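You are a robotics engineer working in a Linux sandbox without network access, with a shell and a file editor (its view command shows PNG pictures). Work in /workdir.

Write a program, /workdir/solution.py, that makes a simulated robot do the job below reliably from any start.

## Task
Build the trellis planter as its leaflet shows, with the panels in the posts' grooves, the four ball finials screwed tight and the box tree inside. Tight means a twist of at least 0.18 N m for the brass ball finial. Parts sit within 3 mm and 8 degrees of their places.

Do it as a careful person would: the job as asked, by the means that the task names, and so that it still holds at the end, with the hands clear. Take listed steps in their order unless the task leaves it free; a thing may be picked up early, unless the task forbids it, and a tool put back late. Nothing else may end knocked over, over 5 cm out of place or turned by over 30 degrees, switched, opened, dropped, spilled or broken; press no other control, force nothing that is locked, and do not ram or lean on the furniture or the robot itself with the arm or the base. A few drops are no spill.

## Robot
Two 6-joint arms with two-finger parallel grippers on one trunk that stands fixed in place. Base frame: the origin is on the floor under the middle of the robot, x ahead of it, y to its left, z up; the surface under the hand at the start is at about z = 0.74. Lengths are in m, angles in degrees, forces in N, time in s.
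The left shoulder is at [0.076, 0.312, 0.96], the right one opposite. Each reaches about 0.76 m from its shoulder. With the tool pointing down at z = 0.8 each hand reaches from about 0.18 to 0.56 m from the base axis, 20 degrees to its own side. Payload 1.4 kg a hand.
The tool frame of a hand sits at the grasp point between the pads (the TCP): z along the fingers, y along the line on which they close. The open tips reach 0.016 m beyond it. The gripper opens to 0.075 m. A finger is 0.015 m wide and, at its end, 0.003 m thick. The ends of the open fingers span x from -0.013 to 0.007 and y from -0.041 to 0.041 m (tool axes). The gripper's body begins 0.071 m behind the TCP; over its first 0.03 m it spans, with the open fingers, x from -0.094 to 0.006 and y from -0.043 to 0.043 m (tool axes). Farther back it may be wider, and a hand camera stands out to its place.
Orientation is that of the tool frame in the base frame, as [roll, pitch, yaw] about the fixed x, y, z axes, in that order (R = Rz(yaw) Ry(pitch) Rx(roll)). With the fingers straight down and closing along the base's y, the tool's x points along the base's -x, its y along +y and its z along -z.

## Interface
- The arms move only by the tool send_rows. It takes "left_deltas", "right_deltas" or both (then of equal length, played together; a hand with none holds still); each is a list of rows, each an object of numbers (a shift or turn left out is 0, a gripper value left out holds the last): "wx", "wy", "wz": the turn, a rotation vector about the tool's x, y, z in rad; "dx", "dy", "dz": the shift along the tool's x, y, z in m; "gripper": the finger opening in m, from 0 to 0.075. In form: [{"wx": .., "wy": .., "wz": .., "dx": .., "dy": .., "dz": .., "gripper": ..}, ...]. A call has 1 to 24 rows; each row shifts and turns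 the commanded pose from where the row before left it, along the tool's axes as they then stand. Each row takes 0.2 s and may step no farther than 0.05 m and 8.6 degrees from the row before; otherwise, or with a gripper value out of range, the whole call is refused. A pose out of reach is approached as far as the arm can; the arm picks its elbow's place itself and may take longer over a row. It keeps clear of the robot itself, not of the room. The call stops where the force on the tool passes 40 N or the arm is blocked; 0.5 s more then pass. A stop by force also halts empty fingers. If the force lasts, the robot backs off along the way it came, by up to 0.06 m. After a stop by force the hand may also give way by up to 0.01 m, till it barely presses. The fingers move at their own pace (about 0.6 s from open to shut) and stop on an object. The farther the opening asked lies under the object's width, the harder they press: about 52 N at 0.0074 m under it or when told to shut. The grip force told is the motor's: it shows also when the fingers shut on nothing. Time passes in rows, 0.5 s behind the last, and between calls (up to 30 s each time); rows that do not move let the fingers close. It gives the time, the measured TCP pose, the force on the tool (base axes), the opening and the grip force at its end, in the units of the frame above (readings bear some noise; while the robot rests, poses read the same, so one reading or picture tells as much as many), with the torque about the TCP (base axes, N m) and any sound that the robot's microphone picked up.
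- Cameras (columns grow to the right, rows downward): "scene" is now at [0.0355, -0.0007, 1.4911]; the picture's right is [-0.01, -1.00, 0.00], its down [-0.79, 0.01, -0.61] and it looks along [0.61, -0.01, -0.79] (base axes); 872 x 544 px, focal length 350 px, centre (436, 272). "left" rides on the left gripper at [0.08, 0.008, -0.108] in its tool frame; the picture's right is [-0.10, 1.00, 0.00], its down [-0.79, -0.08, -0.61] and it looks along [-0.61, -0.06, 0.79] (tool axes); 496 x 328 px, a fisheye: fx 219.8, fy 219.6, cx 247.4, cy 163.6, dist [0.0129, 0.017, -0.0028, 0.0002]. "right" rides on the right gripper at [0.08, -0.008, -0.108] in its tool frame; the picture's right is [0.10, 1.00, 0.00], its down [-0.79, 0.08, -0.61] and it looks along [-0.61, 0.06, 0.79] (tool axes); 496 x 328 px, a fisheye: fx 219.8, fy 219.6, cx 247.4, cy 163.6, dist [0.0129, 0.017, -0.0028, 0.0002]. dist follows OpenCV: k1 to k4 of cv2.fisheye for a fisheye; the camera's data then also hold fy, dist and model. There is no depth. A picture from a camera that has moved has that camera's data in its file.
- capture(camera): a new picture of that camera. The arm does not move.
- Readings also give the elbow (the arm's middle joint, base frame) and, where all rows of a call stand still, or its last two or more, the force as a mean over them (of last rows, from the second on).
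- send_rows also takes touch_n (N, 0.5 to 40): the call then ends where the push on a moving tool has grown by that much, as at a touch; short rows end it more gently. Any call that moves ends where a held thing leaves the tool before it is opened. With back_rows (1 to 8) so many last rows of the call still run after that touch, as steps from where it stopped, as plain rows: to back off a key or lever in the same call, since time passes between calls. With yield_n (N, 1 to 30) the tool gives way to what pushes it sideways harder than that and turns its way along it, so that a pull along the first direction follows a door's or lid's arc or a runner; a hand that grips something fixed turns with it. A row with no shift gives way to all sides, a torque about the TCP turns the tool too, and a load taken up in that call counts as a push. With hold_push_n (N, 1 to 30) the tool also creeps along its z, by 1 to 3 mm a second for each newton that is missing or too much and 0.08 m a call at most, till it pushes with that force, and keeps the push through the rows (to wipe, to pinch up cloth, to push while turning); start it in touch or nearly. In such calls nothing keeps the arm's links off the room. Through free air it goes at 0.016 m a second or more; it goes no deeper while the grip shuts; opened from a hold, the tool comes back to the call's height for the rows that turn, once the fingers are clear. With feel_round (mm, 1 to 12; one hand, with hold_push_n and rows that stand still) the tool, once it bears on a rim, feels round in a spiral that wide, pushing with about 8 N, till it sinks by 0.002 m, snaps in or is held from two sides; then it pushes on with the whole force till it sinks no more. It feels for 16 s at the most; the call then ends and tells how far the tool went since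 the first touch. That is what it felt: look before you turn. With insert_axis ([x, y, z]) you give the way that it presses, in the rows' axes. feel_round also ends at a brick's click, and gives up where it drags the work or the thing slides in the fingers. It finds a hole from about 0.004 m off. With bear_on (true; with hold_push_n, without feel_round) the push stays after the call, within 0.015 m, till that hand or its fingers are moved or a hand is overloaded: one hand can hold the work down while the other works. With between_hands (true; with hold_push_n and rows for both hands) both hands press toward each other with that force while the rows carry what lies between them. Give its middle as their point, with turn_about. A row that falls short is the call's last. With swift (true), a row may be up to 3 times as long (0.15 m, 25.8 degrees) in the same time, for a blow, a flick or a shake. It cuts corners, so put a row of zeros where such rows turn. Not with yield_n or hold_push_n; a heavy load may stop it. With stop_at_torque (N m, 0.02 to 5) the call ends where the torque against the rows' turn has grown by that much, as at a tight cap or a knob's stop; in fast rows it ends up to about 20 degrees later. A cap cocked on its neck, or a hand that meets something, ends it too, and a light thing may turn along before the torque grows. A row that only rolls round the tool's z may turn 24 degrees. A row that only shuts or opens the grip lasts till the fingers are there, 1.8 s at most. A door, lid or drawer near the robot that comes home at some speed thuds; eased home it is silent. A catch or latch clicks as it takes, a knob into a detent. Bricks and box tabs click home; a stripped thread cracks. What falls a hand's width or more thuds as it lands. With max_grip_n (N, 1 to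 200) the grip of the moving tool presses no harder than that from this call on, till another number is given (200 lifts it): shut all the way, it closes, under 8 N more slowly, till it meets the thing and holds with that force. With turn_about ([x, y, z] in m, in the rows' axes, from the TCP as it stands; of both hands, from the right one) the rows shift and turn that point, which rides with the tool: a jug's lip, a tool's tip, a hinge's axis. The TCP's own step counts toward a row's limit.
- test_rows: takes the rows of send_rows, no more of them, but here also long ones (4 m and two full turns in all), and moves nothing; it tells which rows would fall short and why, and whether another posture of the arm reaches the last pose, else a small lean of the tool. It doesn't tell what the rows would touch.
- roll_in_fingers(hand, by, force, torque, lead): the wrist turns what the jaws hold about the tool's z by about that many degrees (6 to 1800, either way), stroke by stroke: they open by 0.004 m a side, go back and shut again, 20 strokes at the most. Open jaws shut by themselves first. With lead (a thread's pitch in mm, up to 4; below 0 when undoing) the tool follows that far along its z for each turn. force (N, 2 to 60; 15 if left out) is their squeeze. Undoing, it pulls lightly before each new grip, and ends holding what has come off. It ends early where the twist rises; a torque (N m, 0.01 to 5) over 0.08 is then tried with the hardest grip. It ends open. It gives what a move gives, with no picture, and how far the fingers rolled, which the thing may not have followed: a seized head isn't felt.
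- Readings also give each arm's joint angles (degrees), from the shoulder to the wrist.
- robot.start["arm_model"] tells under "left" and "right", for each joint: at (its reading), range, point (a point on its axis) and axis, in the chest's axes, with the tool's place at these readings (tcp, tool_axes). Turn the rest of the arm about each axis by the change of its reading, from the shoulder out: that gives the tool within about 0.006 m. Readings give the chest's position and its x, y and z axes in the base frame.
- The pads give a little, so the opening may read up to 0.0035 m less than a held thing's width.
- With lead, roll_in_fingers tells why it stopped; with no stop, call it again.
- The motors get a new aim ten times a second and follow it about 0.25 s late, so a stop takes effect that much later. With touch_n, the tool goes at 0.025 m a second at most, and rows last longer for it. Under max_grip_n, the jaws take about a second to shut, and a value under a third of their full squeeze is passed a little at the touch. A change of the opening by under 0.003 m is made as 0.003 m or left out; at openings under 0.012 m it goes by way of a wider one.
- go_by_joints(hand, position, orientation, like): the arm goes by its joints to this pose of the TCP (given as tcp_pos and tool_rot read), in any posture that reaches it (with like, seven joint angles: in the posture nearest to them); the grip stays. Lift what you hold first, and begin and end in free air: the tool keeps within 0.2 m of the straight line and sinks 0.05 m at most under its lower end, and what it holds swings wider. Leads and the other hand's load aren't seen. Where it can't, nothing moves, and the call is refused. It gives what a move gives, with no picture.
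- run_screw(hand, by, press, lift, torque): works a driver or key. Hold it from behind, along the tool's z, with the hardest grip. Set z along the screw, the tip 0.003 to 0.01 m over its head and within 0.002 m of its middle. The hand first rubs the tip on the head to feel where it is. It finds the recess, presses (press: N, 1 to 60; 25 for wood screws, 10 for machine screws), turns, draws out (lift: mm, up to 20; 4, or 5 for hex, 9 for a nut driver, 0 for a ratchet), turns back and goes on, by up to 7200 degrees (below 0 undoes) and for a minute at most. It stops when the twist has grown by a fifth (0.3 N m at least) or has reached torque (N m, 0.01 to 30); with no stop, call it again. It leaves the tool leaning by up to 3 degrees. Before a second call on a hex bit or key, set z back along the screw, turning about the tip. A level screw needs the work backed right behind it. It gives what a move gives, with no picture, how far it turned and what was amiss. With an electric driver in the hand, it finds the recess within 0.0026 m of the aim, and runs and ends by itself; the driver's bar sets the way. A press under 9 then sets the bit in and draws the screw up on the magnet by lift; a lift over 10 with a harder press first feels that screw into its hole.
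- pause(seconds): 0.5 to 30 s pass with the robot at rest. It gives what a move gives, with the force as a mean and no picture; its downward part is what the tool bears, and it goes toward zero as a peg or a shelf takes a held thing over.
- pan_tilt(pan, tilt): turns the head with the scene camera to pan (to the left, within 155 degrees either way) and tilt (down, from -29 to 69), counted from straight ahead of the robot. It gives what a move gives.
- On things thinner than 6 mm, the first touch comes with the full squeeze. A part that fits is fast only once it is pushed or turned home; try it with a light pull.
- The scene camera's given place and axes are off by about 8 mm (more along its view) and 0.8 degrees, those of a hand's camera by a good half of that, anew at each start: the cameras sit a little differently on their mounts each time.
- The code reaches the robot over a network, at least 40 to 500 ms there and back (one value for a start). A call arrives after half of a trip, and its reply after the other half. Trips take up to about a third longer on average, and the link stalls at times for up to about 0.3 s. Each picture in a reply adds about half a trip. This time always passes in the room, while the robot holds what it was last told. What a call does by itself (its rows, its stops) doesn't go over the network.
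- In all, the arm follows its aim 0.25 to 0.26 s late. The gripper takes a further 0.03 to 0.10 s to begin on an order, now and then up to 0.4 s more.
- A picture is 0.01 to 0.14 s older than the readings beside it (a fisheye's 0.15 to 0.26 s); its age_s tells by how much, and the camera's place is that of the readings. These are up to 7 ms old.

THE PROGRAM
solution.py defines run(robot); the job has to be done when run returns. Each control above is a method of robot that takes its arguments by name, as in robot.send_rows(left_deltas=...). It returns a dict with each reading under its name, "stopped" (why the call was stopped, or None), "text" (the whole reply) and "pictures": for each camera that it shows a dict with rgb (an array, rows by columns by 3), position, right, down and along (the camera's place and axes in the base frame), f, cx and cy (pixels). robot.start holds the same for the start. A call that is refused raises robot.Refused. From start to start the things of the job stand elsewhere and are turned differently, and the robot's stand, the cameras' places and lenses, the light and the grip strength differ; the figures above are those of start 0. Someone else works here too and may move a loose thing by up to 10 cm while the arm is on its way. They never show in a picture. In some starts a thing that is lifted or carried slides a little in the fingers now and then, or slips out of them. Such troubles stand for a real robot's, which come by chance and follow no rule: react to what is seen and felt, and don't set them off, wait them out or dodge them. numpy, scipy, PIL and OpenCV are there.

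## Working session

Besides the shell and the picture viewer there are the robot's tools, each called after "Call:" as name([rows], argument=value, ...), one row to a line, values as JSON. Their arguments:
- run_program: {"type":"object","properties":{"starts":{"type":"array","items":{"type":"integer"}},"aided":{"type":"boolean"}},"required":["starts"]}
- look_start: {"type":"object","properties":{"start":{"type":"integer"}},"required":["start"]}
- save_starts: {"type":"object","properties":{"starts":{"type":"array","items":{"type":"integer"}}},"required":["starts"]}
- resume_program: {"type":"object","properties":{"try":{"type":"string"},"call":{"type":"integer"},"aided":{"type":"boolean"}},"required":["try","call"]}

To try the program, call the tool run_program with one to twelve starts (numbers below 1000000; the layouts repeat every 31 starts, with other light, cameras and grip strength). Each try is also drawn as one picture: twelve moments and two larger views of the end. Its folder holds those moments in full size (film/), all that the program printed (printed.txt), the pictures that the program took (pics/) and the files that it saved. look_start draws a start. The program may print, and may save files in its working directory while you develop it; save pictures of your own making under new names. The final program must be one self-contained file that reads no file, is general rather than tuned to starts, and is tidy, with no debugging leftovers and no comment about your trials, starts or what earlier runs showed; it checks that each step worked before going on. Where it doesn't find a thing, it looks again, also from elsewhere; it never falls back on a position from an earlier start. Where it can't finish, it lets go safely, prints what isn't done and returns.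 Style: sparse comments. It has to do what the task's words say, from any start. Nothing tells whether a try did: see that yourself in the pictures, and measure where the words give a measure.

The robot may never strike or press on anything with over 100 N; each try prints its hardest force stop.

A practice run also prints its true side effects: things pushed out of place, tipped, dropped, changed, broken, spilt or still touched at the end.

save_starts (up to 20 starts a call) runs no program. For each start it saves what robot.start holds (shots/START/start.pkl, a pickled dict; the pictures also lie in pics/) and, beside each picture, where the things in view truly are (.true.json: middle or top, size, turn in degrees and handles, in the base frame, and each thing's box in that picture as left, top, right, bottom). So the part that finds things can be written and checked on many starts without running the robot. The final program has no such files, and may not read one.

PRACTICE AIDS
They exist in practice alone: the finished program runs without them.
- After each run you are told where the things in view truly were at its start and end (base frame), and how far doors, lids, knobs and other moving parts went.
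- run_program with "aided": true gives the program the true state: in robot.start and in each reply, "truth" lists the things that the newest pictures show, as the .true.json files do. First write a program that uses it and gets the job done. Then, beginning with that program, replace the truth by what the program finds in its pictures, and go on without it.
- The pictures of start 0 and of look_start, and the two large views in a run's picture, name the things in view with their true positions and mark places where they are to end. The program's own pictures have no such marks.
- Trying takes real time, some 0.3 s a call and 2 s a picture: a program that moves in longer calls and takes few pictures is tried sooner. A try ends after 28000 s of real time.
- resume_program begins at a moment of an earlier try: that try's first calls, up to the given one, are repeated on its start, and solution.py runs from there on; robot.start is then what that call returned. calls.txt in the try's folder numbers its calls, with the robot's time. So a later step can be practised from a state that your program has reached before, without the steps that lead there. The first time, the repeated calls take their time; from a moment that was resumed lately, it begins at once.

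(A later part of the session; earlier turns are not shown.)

Call:
run_program(starts=[92,93,94,95,96,97,98,99,100,101,102,103])

```text
start 92: the program ran to its end; ended at 2672 s after 697 calls; force stops 0; side effects: none; picture: runs/034_start92/film.png
truly, at the start (base frame, m): slate base middle [0.526, 0.006, 0.807], turned -104.0 degrees; grooved corner post middle [0.403, 0.258, 0.791], turned -119.0 degrees; trellis panel middle [0.466, 0.371, 0.792], turned -119.0 degrees; grooved corner post middle [0.454, 0.23, 0.791], turned -29.0 degrees; trellis panel middle [0.517, 0.343, 0.792], turned -119.0 degrees; grooved corner post middle [0.505, 0.202, 0.791], turned 61.0 degrees; trellis panel middle [0.568, 0.316, 0.792], turned -119.0 degrees; grooved corner post middle [0.556, 0.174, 0.791], turned 151.0 degrees; trellis panel middle [0.618, 0.288, 0.792], turned -119.0 degrees; square top rim middle [0.464, -0.184, 0.762], turned -90.0 degrees; potted box tree middle [0.669, -0.181, 0.838], turned -97.0 degrees; brass ball finial middle [0.528, -0.37, 0.756], turned -69.0 degrees; brass ball finial middle [0.357, -0.389, 0.756], turned -90.0 degrees; brass ball finial middle [0.571, -0.182, 0.756], turned -126.0 degrees; brass ball finial middle [0.583, -0.286, 0.756], turned -101.0 degrees; glass drip pan middle [0.433, 0.555, 0.75], turned -90.0 degrees
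truly, at the end (base frame, m): slate base middle [0.321, 0.029, 0.807], turned -87.0 degrees; grooved corner post middle [0.374, 0.089, 0.809], turned -177.0 degrees; trellis panel middle [0.318, 0.085, 0.808], turned -177.0 degrees; grooved corner post middle [0.262, 0.083, 0.809], turned -87.0 degrees; trellis panel middle [0.266, 0.026, 0.808], turned 93.0 degrees; grooved corner post middle [0.268, -0.029, 0.809], turned 3.0 degrees; trellis panel middle [0.376, 0.033, 0.808], turned 93.0 degrees; grooved corner post middle [0.38, -0.023, 0.809], turned 93.0 degrees; trellis panel middle [0.324, -0.026, 0.808], turned -177.0 degrees; square top rim middle [0.322, 0.03, 0.857], turned -87.0 degrees; potted box tree middle [0.322, 0.031, 0.864], turned -56.0 degrees; brass ball finial middle [0.38, -0.024, 0.878], turned -43.0 degrees; brass ball finial middle [0.268, -0.03, 0.878], turned -69.0 degrees; brass ball finial middle [0.374, 0.088, 0.878], turned -123.0 degrees; brass ball finial middle [0.262, 0.082, 0.878], turned -62.0 degrees; glass drip pan middle [0.433, 0.555, 0.75], turned -90.0 degrees
reached clear_way/18 troubles [] 0 cpu 173

start 93: the program ran to its end; ended at 2885 s after 771 calls; force stops 0; side effects: none; picture: runs/034_start93/film.png
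truly, at the start (base frame, m): slate base middle [0.524, 0.031, 0.807], turned -89.0 degrees; grooved corner post middle [0.454, 0.304, 0.791], turned -100.0 degrees; trellis panel middle [0.477, 0.432, 0.792], turned -100.0 degrees; grooved corner post middle [0.511, 0.294, 0.791], turned -10.0 degrees; trellis panel middle [0.534, 0.422, 0.792], turned -100.0 degrees; grooved corner post middle [0.568, 0.284, 0.791], turned 80.0 degrees; trellis panel middle [0.591, 0.412, 0.792], turned -100.0 degrees; grooved corner post middle [0.625, 0.273, 0.791], turned 170.0 degrees; trellis panel middle [0.648, 0.401, 0.792], turned -100.0 degrees; square top rim middle [0.46, -0.157, 0.762], turned -99.0 degrees; potted box tree middle [0.645, -0.251, 0.838], turned -94.0 degrees; brass ball finial middle [0.429, -0.28, 0.756], turned -66.0 degrees; brass ball finial middle [0.335, -0.364, 0.756], turned -105.0 degrees; brass ball finial middle [0.52, -0.306, 0.756], turned -75.0 degrees; brass ball finial middle [0.53, -0.382, 0.756], turned -115.0 degrees; glass drip pan middle [0.433, 0.555, 0.75], turned -90.0 degrees
truly, at the end (base frame, m): slate base middle [0.326, 0.044, 0.807], turned -87.0 degrees; grooved corner post middle [0.379, 0.103, 0.809], turned -177.0 degrees; trellis panel middle [0.323, 0.1, 0.808], turned -177.0 degrees; grooved corner post middle [0.267, 0.097, 0.809], turned -87.0 degrees; trellis panel middle [0.271, 0.041, 0.808], turned 93.0 degrees; grooved corner post middle [0.274, -0.015, 0.809], turned 3.0 degrees; trellis panel middle [0.33, -0.012, 0.808], turned -177.0 degrees; grooved corner post middle [0.385, -0.009, 0.809], turned 93.0 degrees; trellis panel middle [0.381, 0.047, 0.808], turned 93.0 degrees; square top rim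 middle [0.325, 0.044, 0.857], turned -87.0 degrees; potted box tree middle [0.326, 0.045, 0.864], turned -48.0 degrees; brass ball finial middle [0.274, -0.015, 0.878], turned -73.0 degrees; brass ball finial middle [0.379, 0.103, 0.878], turned -62.0 degrees; brass ball finial middle [0.267, 0.096, 0.878], turned -38.0 degrees; brass ball finial middle [0.385, -0.009, 0.878], turned -90.0 degrees; glass drip pan middle [0.433, 0.555, 0.75], turned -90.0 degrees
reached clear_way/18 troubles ['fetch_panel/7: the arm was stopped on its way'] 1 cpu 198

start 94: the program ran to its end; ended at 2427 s after 697 calls; force stops 0; side effects: none; picture: runs/034_start94/film.png
truly, at the start (base frame, m): slate base middle [0.527, 0.024, 0.807], turned -92.0 degrees; grooved corner post middle [0.354, 0.257, 0.791], turned -115.0 degrees; trellis panel middle [0.41, 0.374, 0.792], turned -115.0 degrees; grooved corner post middle [0.406, 0.232, 0.791], turned -25.0 degrees; trellis panel middle [0.462, 0.35, 0.792], turned -115.0 degrees; grooved corner post middle [0.458, 0.207, 0.791], turned 65.0 degrees; trellis panel middle [0.514, 0.325, 0.792], turned -115.0 degrees; grooved corner post middle [0.511, 0.182, 0.791], turned 155.0 degrees; trellis panel middle [0.567, 0.3, 0.792], turned -115.0 degrees; square top rim middle [0.473, -0.174, 0.762], turned -80.0 degrees; potted box tree middle [0.67, -0.243, 0.838], turned -90.0 degrees; brass ball finial middle [0.297, -0.174, 0.756], turned -56.0 degrees; brass ball finial middle [0.413, -0.359, 0.756], turned -112.0 degrees; brass ball finial middle [0.535, -0.333, 0.756], turned -118.0 degrees; brass ball finial middle [0.51, -0.414, 0.756], turned -106.0 degrees; rim rest middle [0.473, -0.174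, 0.748], turned -80.0 degrees
truly, at the end (base frame, m): slate base middle [0.325, 0.033, 0.807], turned -88.0 degrees; grooved corner post middle [0.379, 0.091, 0.809], turned -178.0 degrees; trellis panel middle [0.323, 0.089, 0.808], turned -178.0 degrees; grooved corner post middle [0.267, 0.088, 0.809], turned -88.0 degrees; trellis panel middle [0.269, 0.032, 0.808], turned 92.0 degrees; grooved corner post middle [0.271, -0.024, 0.809], turned 1.0 degrees; trellis panel middle [0.327, -0.022, 0.808], turned -178.0 degrees; grooved corner post middle [0.382, -0.021, 0.809], turned 92.0 degrees; trellis panel middle [0.38, 0.036, 0.808], turned 92.0 degrees; square top rim middle [0.324, 0.032, 0.857], turned -88.0 degrees; potted box tree middle [0.325, 0.034, 0.864], turned -44.0 degrees; brass ball finial middle [0.271, -0.025, 0.878], turned -54.0 degrees; brass ball finial middle [0.267, 0.087, 0.878], turned -68.0 degrees; brass ball finial middle [0.379, 0.091, 0.878], turned -82.0 degrees; brass ball finial middle [0.383, -0.021, 0.878], turned -74.0 degrees; glass drip pan middle [0.433, 0.555, 0.75], turned -90.0 degrees
reached clear_way/18 troubles [] 0 cpu 178

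start 95: the program ran to its end; ended at 2815 s after 731 calls; force stops 0; side effects: none; picture: runs/034_start95/film.png
truly, at the start (base frame, m): slate base middle [0.545, 0.043, 0.807], turned -92.0 degrees; grooved corner post middle [0.315, 0.242, 0.791], turned -77.0 degrees; trellis panel middle [0.285, 0.369, 0.792], turned -77.0 degrees; grooved corner post middle [0.371, 0.256, 0.791], turned 13.0 degrees; trellis panel middle [0.342, 0.382, 0.792], turned -77.0 degrees; grooved corner post middle [0.428, 0.269, 0.791], turned 103.0 degrees; trellis panel middle [0.398, 0.396, 0.792], turned -77.0 degrees; grooved corner post middle [0.484, 0.282, 0.791], turned -167.0 degrees; trellis panel middle [0.455, 0.409, 0.792], turned -77.0 degrees; square top rim middle [0.422, -0.175, 0.762], turned -112.0 degrees; potted box tree middle [0.628, -0.133, 0.838], turned -92.0 degrees; brass ball finial middle [0.528, -0.31, 0.756], turned -108.0 degrees; brass ball finial middle [0.449, -0.416, 0.756], turned -73.0 degrees; brass ball finial middle [0.38, -0.324, 0.756], turned -115.0 degrees; brass ball finial middle [0.357, -0.377, 0.756], turned -77.0 degrees; rim rest middle [0.422, -0.175, 0.748], turned -112.0 degrees
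truly, at the end (base frame, m): slate base middle [0.338, 0.037, 0.807], turned -88.0 degrees; grooved corner post middle [0.28, 0.09, 0.809], turned -88.0 degrees; trellis panel middle [0.335, 0.092, 0.808], turned 2.0 degrees; grooved corner post middle [0.284, -0.021, 0.809], turned 3.0 degrees; trellis panel middle [0.281, 0.034, 0.808], turned -88.0 degrees; grooved corner post middle [0.392, 0.095, 0.809], turned -179.0 degrees; trellis panel middle [0.393, 0.039, 0.808], turned -88.0 degrees; grooved corner post middle [0.396, -0.017, 0.809], turned 91.0 degrees; trellis panel middle [0.34, -0.018, 0.808], turned 2.0 degrees; square top rim middle [0.337, 0.037, 0.857], turned -88.0 degrees; potted box tree middle [0.337, 0.038, 0.864], turned -55.0 degrees; brass ball finial middle [0.392, 0.095, 0.878], turned -97.0 degrees; brass ball finial middle [0.396, -0.017, 0.878], turned -41.0 degrees; brass ball finial middle [0.28, 0.09, 0.878], turned -71.0 degrees; brass ball finial middle [0.284, -0.022, 0.878], turned -27.0 degrees; panel rack middle [0.382, 0.335, 0.753], turned -77.0 degrees
reached clear_way/18 troubles [] 0 cpu 199

start 96: the program ran to its end; ended at 2242 s after 669 calls; force stops 0; side effects: none; picture: runs/034_start96/film.png
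truly, at the start (base frame, m): slate base middle [0.56, 0.013, 0.807], turned -125.0 degrees; grooved corner post middle [0.405, 0.21, 0.791], turned -73.0 degrees; trellis panel middle [0.367, 0.334, 0.792], turned -73.0 degrees; grooved corner post middle [0.46, 0.227, 0.791], turned 17.0 degrees; trellis panel middle [0.422, 0.351, 0.792], turned -73.0 degrees; grooved corner post middle [0.516, 0.244, 0.791], turned 107.0 degrees; trellis panel middle [0.478, 0.368, 0.792], turned -73.0 degrees; grooved corner post middle [0.571, 0.261, 0.791], turned -163.0 degrees; trellis panel middle [0.533, 0.385, 0.792], turned -73.0 degrees; square top rim middle [0.519, -0.192, 0.762], turned -93.0 degrees; potted box tree middle [0.67, -0.228, 0.838], turned -82.0 degrees; brass ball finial middle [0.331, -0.173, 0.756], turned -112.0 degrees; brass ball finial middle [0.401, -0.379, 0.756], turned -76.0 degrees; brass ball finial middle [0.499, -0.311, 0.756], turned -100.0 degrees; brass ball finial middle [0.503, -0.376, 0.756], turned -128.0 degrees; glass drip pan middle [0.483, 0.555, 0.75], turned -90.0 degrees
truly, at the end (base frame, m): slate base middle [0.319, 0.019, 0.807], turned -105.0 degrees; grooved corner post middle [0.279, 0.088, 0.809], turned -105.0 degrees; trellis panel middle [0.334, 0.073, 0.808], turned -15.0 degrees; grooved corner post middle [0.251, -0.02, 0.809], turned -16.0 degrees; trellis panel middle [0.266, 0.035, 0.808], turned -105.0 degrees; grooved corner post middle [0.388, 0.059, 0.809], turned 166.0 degrees; trellis panel middle [0.306, -0.034, 0.808], turned -15.0 degrees; grooved corner post middle [0.359, -0.049, 0.809], turned 74.0 degrees; trellis panel middle [0.374, 0.005, 0.808], turned -105.0 degrees; square top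 rim middle [0.319, 0.02, 0.857], turned -105.0 degrees; potted box tree middle [0.32, 0.021, 0.864], turned -39.0 degrees; brass ball finial middle [0.388, 0.059, 0.878], turned -119.0 degrees; brass ball finial middle [0.251, -0.021, 0.878], turned -41.0 degrees; brass ball finial middle [0.359, -0.049, 0.878], turned -112.0 degrees; brass ball finial middle [0.279, 0.088, 0.878], turned -80.0 degrees; panel rack middle [0.466, 0.307, 0.753], turned -73.0 degrees
reached clear_way/18 troubles ['fetch_finial/11: the finial is not where it was'] 1 cpu 177

start 97: the program ran to its end; ended at 2207 s after 700 calls; force stops 0; side effects: none; picture: runs/034_start97/film.png
truly, at the start (base frame, m): slate base middle [0.545, -0.007, 0.807], turned -84.0 degrees; grooved corner post middle [0.433, 0.213, 0.791], turned -66.0 degrees; trellis panel middle [0.38, 0.332, 0.792], turned -66.0 degrees; grooved corner post middle [0.486, 0.237, 0.791], turned 24.0 degrees; trellis panel middle [0.433, 0.356, 0.792], turned -66.0 degrees; grooved corner post middle [0.539, 0.261, 0.791], turned 114.0 degrees; trellis panel middle [0.486, 0.38, 0.792], turned -66.0 degrees; grooved corner post middle [0.592, 0.285, 0.791], turned -156.0 degrees; trellis panel middle [0.538, 0.403, 0.792], turned -66.0 degrees; square top rim middle [0.531, -0.193, 0.762], turned -97.0 degrees; potted box tree middle [0.701, -0.218, 0.838], turned -76.0 degrees; brass ball finial middle [0.371, -0.301, 0.756], turned -101.0 degrees; brass ball finial middle [0.383, -0.373, 0.756], turned -117.0 degrees; brass ball finial middle [0.412, -0.244, 0.756], turned -84.0 degrees; brass ball finial middle [0.567, -0.361, 0.756], turned -109.0 degrees; glass drip pan middle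 [0.483, 0.555, 0.75], turned -90.0 degrees
truly, at the end (base frame, m): slate base middle [0.329, 0.012, 0.807], turned -97.0 degrees; grooved corner post middle [0.28, 0.075, 0.809], turned -97.0 degrees; trellis panel middle [0.336, 0.068, 0.808], turned -7.0 degrees; grooved corner post middle [0.267, -0.036, 0.809], turned -7.0 degrees; trellis panel middle [0.274, 0.019, 0.808], turned -97.0 degrees; grooved corner post middle [0.392, 0.062, 0.809], turned 173.0 degrees; trellis panel middle [0.385, 0.005, 0.808], turned -97.0 degrees; grooved corner post middle [0.378, -0.05, 0.809], turned 81.0 degrees; trellis panel middle [0.322, -0.042, 0.808], turned -7.0 degrees; square top rim middle [0.329, 0.012, 0.857], turned -97.0 degrees; potted box tree middle [0.331, 0.013, 0.864], turned -30.0 degrees; brass ball finial middle [0.391, 0.061, 0.878], turned -112.0 degrees; brass ball finial middle [0.267, -0.037, 0.878], turned -83.0 degrees; brass ball finial middle [0.378, -0.05, 0.878], turned -77.0 degrees; brass ball finial middle [0.28, 0.075, 0.878], turned -70.0 degrees; panel rack middle [0.482, 0.318, 0.753], turned -66.0 degrees
reached clear_way/18 troubles [] 0 cpu 195

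start 98: the program ran to its end; ended at 2227 s after 664 calls; force stops 0; side effects: none; picture: runs/034_start98/film.png
truly, at the start (base frame, m): slate base middle [0.546, 0.028, 0.807], turned -81.0 degrees; grooved corner post middle [0.463, 0.189, 0.791], turned -73.0 degrees; trellis panel middle [0.424, 0.313, 0.792], turned -73.0 degrees; grooved corner post middle [0.518, 0.206, 0.791], turned 17.0 degrees; trellis panel middle [0.479, 0.33, 0.792], turned -73.0 degrees; grooved corner post middle [0.573, 0.223, 0.791], turned 107.0 degrees; trellis panel middle [0.535, 0.347, 0.792], turned -73.0 degrees; grooved corner post middle [0.629, 0.24, 0.791], turned -163.0 degrees; trellis panel middle [0.59, 0.364, 0.792], turned -73.0 degrees; square top rim middle [0.465, -0.158, 0.762], turned -86.0 degrees; potted box tree middle [0.669, -0.245, 0.838], turned -121.0 degrees; brass ball finial middle [0.318, -0.264, 0.756], turned -85.0 degrees; brass ball finial middle [0.537, -0.425, 0.756], turned -118.0 degrees; brass ball finial middle [0.39, -0.303, 0.756], turned -64.0 degrees; brass ball finial middle [0.465, -0.357, 0.756], turned -71.0 degrees; glass drip pan middle [0.433, 0.555, 0.75], turned -90.0 degrees
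truly, at the end (base frame, m): slate base middle [0.329, 0.029, 0.807], turned -89.0 degrees; grooved corner post middle [0.383, 0.087, 0.809], turned -179.0 degrees; trellis panel middle [0.327, 0.087, 0.808], turned 1.0 degrees; grooved corner post middle [0.272, 0.085, 0.809], turned -89.0 degrees; trellis panel middle [0.273, 0.028, 0.808], turned -89.0 degrees; grooved corner post middle [0.274, -0.027, 0.809], turned 1.0 degrees; trellis panel middle [0.33, -0.026, 0.808], turned 1.0 degrees; grooved corner post middle [0.386, -0.025, 0.809], turned 91.0 degrees; trellis panel middle [0.384, 0.031, 0.808], turned -89.0 degrees; square top rim middle [0.328, 0.03, 0.857], turned -89.0 degrees; potted box tree middle [0.328, 0.03, 0.864], turned -75.0 degrees; brass ball finial middle [0.271, 0.084, 0.878], turned -57.0 degrees; brass ball finial middle [0.383, 0.087, 0.878], turned -106.0 degrees; brass ball finial middle [0.274, -0.028, 0.878], turned -59.0 degrees; brass ball finial middle [0.386, -0.025, 0.878], turned -48.0 degrees; glass drip pan middle [0.433, 0.555, 0.75], turned -90.0 degrees
reached clear_way/18 troubles [] 0 cpu 176

start 99: the program ran to its end; ended at 2422 s after 716 calls; force stops 0; side effects: none; picture: runs/034_start99/film.png
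truly, at the start (base frame, m): slate base middle [0.515, 0.027, 0.807], turned -90.0 degrees; grooved corner post middle [0.432, 0.286, 0.791], turned -87.0 degrees; trellis panel middle [0.425, 0.416, 0.792], turned -87.0 degrees; grooved corner post middle [0.49, 0.289, 0.791], turned 3.0 degrees; trellis panel middle [0.483, 0.419, 0.792], turned -87.0 degrees; grooved corner post middle [0.548, 0.292, 0.791], turned 93.0 degrees; trellis panel middle [0.541, 0.422, 0.792], turned -87.0 degrees; grooved corner post middle [0.606, 0.295, 0.791], turned -177.0 degrees; trellis panel middle [0.599, 0.425, 0.792], turned -87.0 degrees; square top rim middle [0.373, -0.179, 0.762], turned -118.0 degrees; potted box tree middle [0.613, -0.246, 0.838], turned -90.0 degrees; brass ball finial middle [0.548, -0.325, 0.756], turned -121.0 degrees; brass ball finial middle [0.343, -0.367, 0.756], turned -117.0 degrees; brass ball finial middle [0.604, -0.354, 0.756], turned -74.0 degrees; brass ball finial middle [0.364, -0.31, 0.756], turned -58.0 degrees; rim rest middle [0.373, -0.179, 0.748], turned -118.0 degrees
truly, at the end (base frame, m): slate base middle [0.312, 0.03, 0.807], turned -91.0 degrees; grooved corner post middle [0.369, 0.086, 0.809], turned 180.0 degrees; trellis panel middle [0.313, 0.087, 0.808], turned 179.0 degrees; grooved corner post middle [0.257, 0.087, 0.809], turned -91.0 degrees; trellis panel middle [0.256, 0.032, 0.808], turned -91.0 degrees; grooved corner post middle [0.255, -0.025, 0.809], turned -1.0 degrees; trellis panel middle [0.368, 0.03, 0.808], turned 89.0 degrees; grooved corner post middle [0.367, -0.026, 0.809], turned 89.0 degrees; trellis panel middle [0.312, -0.026, 0.808], turned 179.0 degrees; square top rim middle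 [0.313, 0.031, 0.857], turned -90.0 degrees; potted box tree middle [0.313, 0.031, 0.864], turned -44.0 degrees; brass ball finial middle [0.257, 0.087, 0.878], turned -105.0 degrees; brass ball finial middle [0.368, -0.026, 0.878], turned -92.0 degrees; brass ball finial middle [0.369, 0.086, 0.878], turned -104.0 degrees; brass ball finial middle [0.256, -0.025, 0.878], turned -76.0 degrees; glass drip pan middle [0.433, 0.555, 0.75], turned -90.0 degrees
reached clear_way/18 troubles [] 0 cpu 191

start 100: the program ran to its end; ended at 2776 s after 741 calls; force stops 0; side effects: none; picture: runs/034_start100/film.png
truly, at the start (base frame, m): slate base middle [0.538, 0.015, 0.807], turned -88.0 degrees; grooved corner post middle [0.395, 0.247, 0.791], turned -83.0 degrees; trellis panel middle [0.38, 0.376, 0.792], turned -83.0 degrees; grooved corner post middle [0.452, 0.254, 0.791], turned 7.0 degrees; trellis panel middle [0.438, 0.383, 0.792], turned -83.0 degrees; grooved corner post middle [0.51, 0.26, 0.791], turned 97.0 degrees; trellis panel middle [0.495, 0.389, 0.792], turned -83.0 degrees; grooved corner post middle [0.568, 0.267, 0.791], turned -173.0 degrees; trellis panel middle [0.553, 0.396, 0.792], turned -83.0 degrees; square top rim middle [0.409, -0.187, 0.762], turned -74.0 degrees; potted box tree middle [0.657, -0.21, 0.838], turned -103.0 degrees; brass ball finial middle [0.392, -0.317, 0.756], turned -101.0 degrees; brass ball finial middle [0.301, -0.327, 0.756], turned -103.0 degrees; brass ball finial middle [0.535, -0.19, 0.756], turned -84.0 degrees; brass ball finial middle [0.605, -0.321, 0.756], turned -55.0 degrees; glass drip pan middle [0.433, 0.555, 0.75], turned -90.0 degrees
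truly, at the end (base frame, m): slate base middle [0.336, 0.013, 0.807], turned -94.0 degrees; grooved corner post middle [0.284, 0.073, 0.809], turned -94.0 degrees; trellis panel middle [0.34, 0.069, 0.808], turned -4.0 degrees; grooved corner post middle [0.277, -0.039, 0.809], turned -4.0 degrees; trellis panel middle [0.281, 0.017, 0.808], turned -93.0 degrees; grooved corner post middle [0.396, 0.066, 0.809], turned 176.0 degrees; trellis panel middle [0.392, 0.01, 0.808], turned -93.0 degrees; grooved corner post middle [0.389, -0.046, 0.809], turned 85.0 degrees; trellis panel middle [0.334, -0.042, 0.808], turned 177.0 degrees; square top rim middle [0.336, 0.012, 0.857], turned -94.0 degrees; potted box tree middle [0.337, 0.013, 0.864], turned -63.0 degrees; brass ball finial middle [0.389, -0.046, 0.878], turned -108.0 degrees; brass ball finial middle [0.277, -0.04, 0.878], turned -70.0 degrees; brass ball finial middle [0.284, 0.072, 0.878], turned -60.0 degrees; brass ball finial middle [0.396, 0.065, 0.878], turned -27.0 degrees; glass drip pan middle [0.433, 0.555, 0.75], turned -90.0 degrees
reached clear_way/18 troubles ['centre_in/17: the tree slipped out of the fingers'] 1 cpu 206

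start 101: the program ran to its end; ended at 2277 s after 668 calls; force stops 0; side effects: none; picture: runs/034_start101/film.png
truly, at the start (base frame, m): slate base middle [0.549, -0.036, 0.807], turned -86.0 degrees; grooved corner post middle [0.365, 0.214, 0.791], turned -90.0 degrees; trellis panel middle [0.364, 0.344, 0.792], turned -90.0 degrees; grooved corner post middle [0.423, 0.214, 0.791], turned 0.0 degrees; trellis panel middle [0.422, 0.344, 0.792], turned -90.0 degrees; grooved corner post middle [0.481, 0.215, 0.791], turned 90.0 degrees; trellis panel middle [0.48, 0.345, 0.792], turned -90.0 degrees; grooved corner post middle [0.539, 0.215, 0.791], turned -180.0 degrees; trellis panel middle [0.538, 0.345, 0.792], turned -90.0 degrees; square top rim middle [0.507, -0.217, 0.762], turned -101.0 degrees; potted box tree middle [0.67, -0.297, 0.838], turned -93.0 degrees; brass ball finial middle [0.372, -0.243, 0.756], turned -62.0 degrees; brass ball finial middle [0.353, -0.378, 0.756], turned -70.0 degrees; brass ball finial middle [0.436, -0.352, 0.756], turned -80.0 degrees; brass ball finial middle [0.571, -0.367, 0.756], turned -68.0 degrees; glass drip pan middle [0.483, 0.505, 0.75], turned -90.0 degrees
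truly, at the end (base frame, m): slate base middle [0.336, 0.019, 0.807], turned -98.0 degrees; grooved corner post middle [0.288, 0.082, 0.809], turned -98.0 degrees; trellis panel middle [0.344, 0.075, 0.808], turned -8.0 degrees; grooved corner post middle [0.273, -0.029, 0.809], turned -8.0 degrees; trellis panel middle [0.329, -0.036, 0.808], turned -8.0 degrees; grooved corner post middle [0.384, -0.044, 0.809], turned 83.0 degrees; trellis panel middle [0.281, 0.027, 0.808], turned -98.0 degrees; grooved corner post middle [0.4, 0.067, 0.809], turned 172.0 degrees; trellis panel middle [0.392, 0.012, 0.808], turned -98.0 degrees; square top rim middle [0.336, 0.02, 0.857], turned -98.0 degrees; potted box tree middle [0.336, 0.02, 0.864], turned -46.0 degrees; brass ball finial middle [0.384, -0.044, 0.878], turned -56.0 degrees; brass ball finial middle [0.273, -0.029, 0.878], turned -29.0 degrees; brass ball finial middle [0.288, 0.082, 0.878], turned -41.0 degrees; brass ball finial middle [0.399, 0.067, 0.878], turned -40.0 degrees; glass drip pan middle [0.483, 0.505, 0.75], turned -90.0 degrees
reached clear_way/18 troubles [] 0 cpu 171

start 102: the program ran to its end; ended at 2811 s after 923 calls; force stops 0; side effects: none; picture: runs/034_start102/film.png
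truly, at the start (base frame, m): slate base middle [0.563, 0.033, 0.807], turned -102.0 degrees; grooved corner post middle [0.416, 0.212, 0.791], turned -86.0 degrees; trellis panel middle [0.407, 0.341, 0.792], turned -86.0 degrees; grooved corner post middle [0.474, 0.216, 0.791], turned 4.0 degrees; trellis panel middle [0.465, 0.345, 0.792], turned -86.0 degrees; grooved corner post middle [0.532, 0.22, 0.791], turned 94.0 degrees; trellis panel middle [0.523, 0.35, 0.792], turned -86.0 degrees; grooved corner post middle [0.59, 0.224, 0.791], turned -176.0 degrees; trellis panel middle [0.581, 0.354, 0.792], turned -86.0 degrees; square top rim middle [0.472, -0.171, 0.762], turned -65.0 degrees; potted box tree middle [0.67, -0.213, 0.838], turned -111.0 degrees; brass ball finial middle [0.583, -0.318, 0.756], turned -68.0 degrees; brass ball finial middle [0.409, -0.329, 0.756], turned -107.0 degrees; brass ball finial middle [0.644, -0.296, 0.756], turned -85.0 degrees; brass ball finial middle [0.487, -0.305, 0.756], turned -92.0 degrees; glass drip pan middle [0.483, 0.555, 0.75], turned -90.0 degrees
truly, at the end (base frame, m): slate base middle [0.335, 0.018, 0.807], turned -98.0 degrees; grooved corner post middle [0.286, 0.081, 0.809], turned -98.0 degrees; trellis panel middle [0.343, 0.074, 0.808], turned -8.0 degrees; grooved corner post middle [0.272, -0.03, 0.809], turned -8.0 degrees; trellis panel middle [0.279, 0.025, 0.808], turned -97.0 degrees; grooved corner post middle [0.398, 0.066, 0.809], turned 172.0 degrees; trellis panel middle [0.391, 0.011, 0.808], turned -98.0 degrees; grooved corner post middle [0.383, -0.045, 0.809], turned 82.0 degrees; trellis panel middle [0.327, -0.036, 0.808], turned 172.0 degrees; square top rim middle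 [0.336, 0.017, 0.857], turned -98.0 degrees; potted box tree middle [0.335, 0.019, 0.864], turned -69.0 degrees; brass ball finial middle [0.287, 0.081, 0.878], turned -50.0 degrees; brass ball finial middle [0.383, -0.045, 0.878], turned -86.0 degrees; brass ball finial middle [0.398, 0.066, 0.878], turned -113.0 degrees; brass ball finial middle [0.272, -0.03, 0.878], turned -65.0 degrees; glass drip pan middle [0.483, 0.555, 0.75], turned -90.0 degrees
reached clear_way/18 troubles ['thread_on/11: the finial slipped out of the fingers', 'set_down/12: the finial slipped out of the fingers', 'fetch_finial/12: the finial slipped out of the fingers', 'tighten/15: the arm was stopped on its way'] 4 cpu 335

start 103: the program ran to its end; ended at 2291 s after 686 calls; force stops 0; side effects: none; picture: runs/034_start103/film.png
truly, at the start (base frame, m): slate base middle [0.552, 0.035, 0.807], turned -100.0 degrees; grooved corner post middle [0.349, 0.269, 0.791], turned -96.0 degrees; trellis panel middle [0.361, 0.398, 0.792], turned -96.0 degrees; grooved corner post middle [0.407, 0.263, 0.791], turned -6.0 degrees; trellis panel middle [0.419, 0.393, 0.792], turned -96.0 degrees; grooved corner post middle [0.464, 0.258, 0.791], turned 84.0 degrees; trellis panel middle [0.477, 0.387, 0.792], turned -96.0 degrees; grooved corner post middle [0.522, 0.252, 0.791], turned 174.0 degrees; trellis panel middle [0.535, 0.382, 0.792], turned -96.0 degrees; square top rim middle [0.385, -0.176, 0.762], turned -99.0 degrees; potted box tree middle [0.623, -0.171, 0.838], turned -91.0 degrees; brass ball finial middle [0.513, -0.195, 0.756], turned -92.0 degrees; brass ball finial middle [0.537, -0.387, 0.756], turned -118.0 degrees; brass ball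 finial middle [0.544, -0.271, 0.756], turned -126.0 degrees; brass ball finial middle [0.441, -0.376, 0.756], turned -103.0 degrees; panel rack middle [0.443, 0.335, 0.753], turned -96.0 degrees
truly, at the end (base frame, m): slate base middle [0.332, 0.029, 0.807], turned -87.0 degrees; grooved corner post middle [0.39, -0.024, 0.809], turned 93.0 degrees; trellis panel middle [0.33, 0.086, 0.808], turned -177.0 degrees; grooved corner post middle [0.273, 0.083, 0.809], turned -87.0 degrees; trellis panel middle [0.334, -0.026, 0.808], turned -177.0 degrees; grooved corner post middle [0.386, 0.088, 0.809], turned -179.0 degrees; trellis panel middle [0.276, 0.026, 0.808], turned 92.0 degrees; grooved corner post middle [0.278, -0.029, 0.809], turned 3.0 degrees; trellis panel middle [0.387, 0.032, 0.808], turned 92.0 degrees; square top rim middle [0.331, 0.028, 0.857], turned -87.0 degrees; potted box tree middle [0.332, 0.031, 0.864], turned -52.0 degrees; brass ball finial middle [0.274, 0.082, 0.878], turned -67.0 degrees; brass ball finial middle [0.391, -0.024, 0.878], turned -86.0 degrees; brass ball finial middle [0.386, 0.088, 0.878], turned -141.0 degrees; brass ball finial middle [0.279, -0.029, 0.878], turned -59.0 degrees; glass drip pan middle [0.433, 0.555, 0.75], turned -90.0 degrees
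reached clear_way/18 troubles [] 0 cpu 190
```

```bash
cd /workdir && grep -B14 -A14 "TROUBLE fetch_panel/7" runs/034_start93/log.txt | cut -c1-260 | grep -v "~~~"; echo ------; grep -B10 -A16 "TROUBLE tighten/15" runs/034_start102/log.txt | cut -c1-260 | grep -v "~~~"
```

```text
down [0. 0.] [-0.2 -0.2  1.8] tilt 0.4 
   look 183 call 380 base+panel+post 0.84 moved [-1.8  0.1 -1.3] [-0.   0.3 -0. ] (1.0s)
   confirmed 0.77 of 68
   look 184 call 381 base+panel+post 0.80 moved [-0.3 -0.6 -0.2] [-0.  0. -0.] (0.8s)
   confirmed 0.77 of 69
seated panel [-0.0 0.1 1.4 | -0.0 0.0 -0.1] 
== fetch_panel/7 call 381 t 870 real 1262
cost 44 of 7
way left panel [648.1 407.6 750.7 | 0.4 0.5 -99.8] tool [643.3 399.2 837.1 | -158.4 19.2 -92.5]
   look 185 call 387 panel+rack 0.92 moved [-0.   0.7  0.3] [ 0.1 -0.  -0.1] (0.3s)
   look 186 call 389 panel+rack 0.93 moved [ 1.6 -0.6  0.5] [ 0.  -0.1 -0.1] (0.3s)
   look 187 call 391 panel+rack 0.92 moved [-0.2  0.5  0.1] [0.  0.  0.1] (0.3s)
settled left [-0.   0.5 -0.5] q [-10.  60.  51.  44. 103.  71.]
   !! 394 send_rows stopped in row 8 (left hand): the held thing left the tool; the commanded pose is now the measured one ['stopped in row 8 (left hand): the held thing left the tool; the commanded pose is now the measured one']
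TROUBLE fetch_panel/7 the arm was stopped on its way call 396
Traceback (most recent call last):
  File "solution.py", line 1350, in take
    arm.line(raised(arm.pose, 0.024), speed=0.01)
  File "solution.py", line 939, in line
    return self.follow([q for q, _ in solved], **options)
  File "solution.py", line 2260, in _follow2
    try: return _follow(self,path,**k)
  File "solution.py", line 922, in follow
    raise Trouble('the arm was stopped on its way')
<run_path>.Trouble: the arm was stopped on its way
gaps [0.0058, 0.0751] q [array([-10.,  59.,  49.,  43., 102.,  71.]), array([-38.,   4., 100.,  75.,  90., -13.])] truth []
------
rolled (841.0, False) 
   look 393 call 822 base+finial+panel+post+rim 0.77 moved [-1.2  1.  -0.4] [ 0.3  0.1 -0.2] (1.2s)
settled left [-0.9 -0.7 -0.6] q [35. 42. 68. 70. 90. -0.]
   !! 824 roll_in_fingers None ['fingers rolled: 1000.0', 'strokes: 7']
rolled (1000.0, False) 
   look 394 call 828 base+finial+panel+post+rim 0.79 moved [-1.2  1.4 -0. ] [0.2 0.2 0. ] (1.2s)
settled left [-0.9 -0.2  0.6] q [35. 42. 68. 70. 90.  0.]
   !! 830 roll_in_fingers the twist at the wrist rose to the torque asked for ['fingers rolled: 373.0', 'strokes: 6', 'stopped: the twist at the wrist rose to the torque asked for']
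rolled (373.0, True) 
   !! 833 send_rows stopped in row 6 (left hand): the held thing left the tool; the commanded pose is now the measured one ['stopped in row 6 (left hand): the held thing left the tool; the commanded pose is now the measured one']
TROUBLE tighten/15 the arm was stopped on its way call 835
Traceback (most recent call last):
  File "solution.py", line 2032, in tighten
    arm.line(raised(finial.pose @ hold, 0.015), opening=OPENINGS['finial'])
  File "solution.py", line 939, in line
    return self.follow([q for q, _ in solved], **options)
  File "solution.py", line 2260, in _follow2
    try: return _follow(self,path,**k)
  File "solution.py", line 922, in follow
    raise Trouble('the arm was stopped on its way')
<run_path>.Trouble: the arm was stopped on its way
gaps [0.0445, 0.0452] q [array([ 36.,  42.,  71.,  67.,  90., -16.]), array([-38.,   4., 101.,  75.,  91., -13.])] truth []
== regroup/15 call 835 t 2410 real 3370
   look 395 call 842 base+finial+panel+post+rim 0.84 moved [1.8 1.9 0.1] [-0.   0.  -2.8] (0.9s)
```

```bash
cd /workdir && sed -n '/== fetch_finial\/11/,/== tighten/p' runs/034_start102/log.txt | grep -E "^(==|way|FOUND|STAND|TROUBLE|seated|gap|settled|   !!|missed)" | cut -c1-200; echo; sed -n '/== fetch_tree/,$p' runs/034_start100/log.txt | grep -E "^(==|way|FOUND|STAND|TROUBLE|seated|gap|settled|seen|   !!)" | cut -c1-200
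```

```text
== fetch_finial/11 call 480 t 944 real 1576
way right finial [585.0 -310.0 740.0 | 0.0 0.0 0.0] tool [580.6 -310.0 764.5 | 180.0 15.0 178.9]
settled right [-0.  -0.2  0.2] q [-1. 64. 56. 45. 90.  0.]
gap 0.0248
== thread_on/11 call 491 t 965 real 1603
   !! 492 send_rows stopped in row 6 (right hand): the held thing left the tool; the commanded pose is now the measured one ['stopped in row 6 (right hand): the held thing left the tool; the commanded
TROUBLE thread_on/11 the finial slipped out of the fingers call 493
gaps [0.0211, 0.0] q [array([-38.,   4., 100.,  75.,  90., -13.]), array([-1., 53., 53., 58., 90.,  0.])] truth []
== regroup/11 call 493 t 969 real 1607
== seek/11 call 500 t 980 real 1620
FOUND finial None [530.3 -380.9 750.9 | -18.0 80.6 18.1] tilt 81 
== fetch_finial/11 call 513 t 1013 real 1669
way right finial [643.9 -286.0 740.0 | 0.0 0.0 0.0] tool [640.1 -290.8 762.2 | 180.0 40.0 -128.6]
settled right [-0.   0.5  0.7] q [ -5.  68.  53.  34.  58. -49.]
gap 0.0252
== thread_on/11 call 525 t 1047 real 1690
seated finial [-0.2 0.3 0.6 | -0.0 -0.0 -0.0] 
== fetch_finial/12 call 537 t 1072 real 1724
STAND_UP finial
way right finial [530.3 -380.9 750.9 | -18.0 80.6 18.1] tool [545.9 -369.8 760.6 | -177.8 -28.7 55.6]
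settled right [-0.8 -1.   1.5] q [-22.  58.  80.  37.  61. 103.]
gap 0.0255
== set_down/12 call 551 t 1105 real 1754
== seek/12 call 561 t 1125 real 1773
FOUND finial None [300.3 -464.5 746.0 | -3.5 74.0 82.9] tilt 74 
== fetch_finial/12 call 576 t 1161 real 1812
STAND_UP finial
way right finial [300.3 -464.5 746.0 | -3.5 74.0 82.9] tool [301.4 -444.8 758.0 | -178.8 -35.0 -94.5]
settled right [-0.2  1.9  0.5] q [ -2.  34. 139.   8. 126. -86.]
gap 0.0252
== set_down/12 call 588 t 1204 real 1847
   !! 589 send_rows stopped in row 6 (right hand): the held thing left the tool; the commanded pose is now the measured one ['stopped in row 6 (right hand): the held thing left the tool; the commanded
TROUBLE set_down/12 the finial slipped out of the fingers call 590
gaps [0.033, 0.0] q [array([-38.,   4., 100.,  75.,  90., -13.]), array([ -2.,  11., 134.,  36., 126., -86.])] truth []
== regroup/12 call 590 t 1208 real 1851
== seek/12 call 597 t 1221 real 1878
FOUND finial None [334.4 -359.7 748.2 | -3.8 74.3 -147.6] tilt 74 
== fetch_finial/12 call 610 t 1255 real 1923
STAND_UP finial
way right finial [334.4 -359.7 748.2 | -3.8 74.3 -147.6] tool [314.6 -374.4 756.7 | 178.7 35.0 -144.6]
settled right [ 0.7 -1.9  1.7] q [-28.  18. 147.   1.  58. -61.]
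   !! 622 send_rows stopped in row 7 (right hand): the held thing left the tool; the commanded pose is now the measured one ['stopped in row 7 (right hand): the held thing left the tool; the commanded
TROUBLE fetch_finial/12 the finial slipped out of the fingers call 623
gaps [0.0452, 0.0] q [array([-38.,   4., 100.,  75.,  90., -13.]), array([-28.,  12., 146.,   7.,  58., -61.])] truth []
== regroup/12 call 623 t 1300 real 1959
== seek/12 call 630 t 1312 real 1968
FOUND finial None [337.9 -359.5 748.2 | -9.0 75.7 -166.6] tilt 76 
== fetch_finial/12 call 643 t 1343 real 2005
STAND_UP finial
way right finial [337.9 -359.5 748.2 | -9.0 75.7 -166.6] tool [317.7 -368.1 758.9 | 177.8 -0.0 -157.9]
settled right [-0.6 -0.6 -0.9] q [-10.  29. 125.  28.  89. -33.]
gap 0.0255
== set_down/12 call 656 t 1383 real 2041
== seek/12 call 666 t 1402 real 2062
FOUND finial None [401.3 -358.3 747.3 | -10.0 73.5 171.8] tilt 74 
== fetch_finial/12 call 681 t 1440 real 2109
STAND_UP finial
way right finial [401.3 -358.3 747.3 | -10.0 73.5 171.8] tool [376.4 -359.3 755.2 | -177.4 42.0 -175.4]
settled right [-1.3 -1.   2.1] q [-14.  21. 154. -36.  80. -14.]
gap 0.0252
== set_down/12 call 694 t 1482 real 2158
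== seek/12 call 705 t 1505 real 2185
FOUND finial None [306.3 -281.1 740.0 | 0.0 0.0 -0.1] tilt 0 
== fetch_finial/12 call 720 t 1541 real 2236
way right finial [306.3 -281.1 740.0 | 0.0 0.0 -0.1] tool [302.4 -283.3 764.5 | -180.0 15.0 -150.6]
settled right [-0.7 -0.5  0. ] q [  4.  14. 146.   7.  84. -25.]
gap 0.0252
== thread_on/12 call 731 t 1574 real 2263
missed [0. 0.] [-0.5 -0.9  5.7] tilt 0.2 
missed [0.7 0.9] [0.6 0.4 5. ] tilt 0.0 
seated finial [0.0 0.2 0.9 | -0.0 -0.0 -0.0] 
== tighten/13 call 748 t 1609 real 2328

== fetch_tree/17 call 675 t 2603 real 3662
way right tree [650.2 -201.2 740.0 | 0.0 0.0 -1.0] tool [645.7 -202.0 903.1 | 180.0 40.0 -170.5]
settled right [ 1.6 -0.7  0.4] q [10. 49. 58. 32. 90.  0.]
gap 0.0514
== centre_in/17 call 688 t 2634 real 3684
   !! 689 send_rows stopped in row 7 (right hand): the held thing left the tool; the commanded pose is now the measured one ['stopped in row 7 (right hand): the held thing left the tool; the commanded
TROUBLE centre_in/17 the tree slipped out of the fingers call 690
gaps [0.0444, 0.0] q [array([-38.,   4., 100.,  76.,  91., -13.]), array([10., 36., 50., 48., 91.,  0.])] truth []
== regroup/17 call 690 t 2640 real 3687
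== seek/17 call 695 t 2649 real 3693
FOUND tree None [640.7 -205.5 740.0 | 0.0 0.0 -1.6] tilt 0 
== fetch_tree/17 call 707 t 2682 real 3718
way right tree [640.7 -205.5 740.0 | 0.0 0.0 -1.6] tool [636.1 -206.2 903.1 | -180.0 40.0 -170.8]
settled right [-0.7  0.  -0.1] q [ 9. 46. 64. 30. 90.  0.]
gap 0.0514
== centre_in/17 call 720 t 2713 real 3738
seen [0. 0.] [ -1.3  -2.4 130.4] tilt 0.3 
seen [0. 0.] [ -0.2   0.4 111.5] tilt 0.2 
seen [0. 0.] [ 0.7 -0.6 73.9] tilt 0.4 
seen [0. 0.] [ 1.  -1.8 34.4] tilt 0.3 
seen [0. 0.] [-1.3 -0.9  9.2] tilt 0.3 
seen [0. 0.] [-0.1 -0.3  1.8] tilt 0.2 
seated tree [-0.5 -0.5 2.3 | 0.1 -0.0 0.0] 
== clear_way/18 call 739 t 2766 real 3802
== end call 741
```

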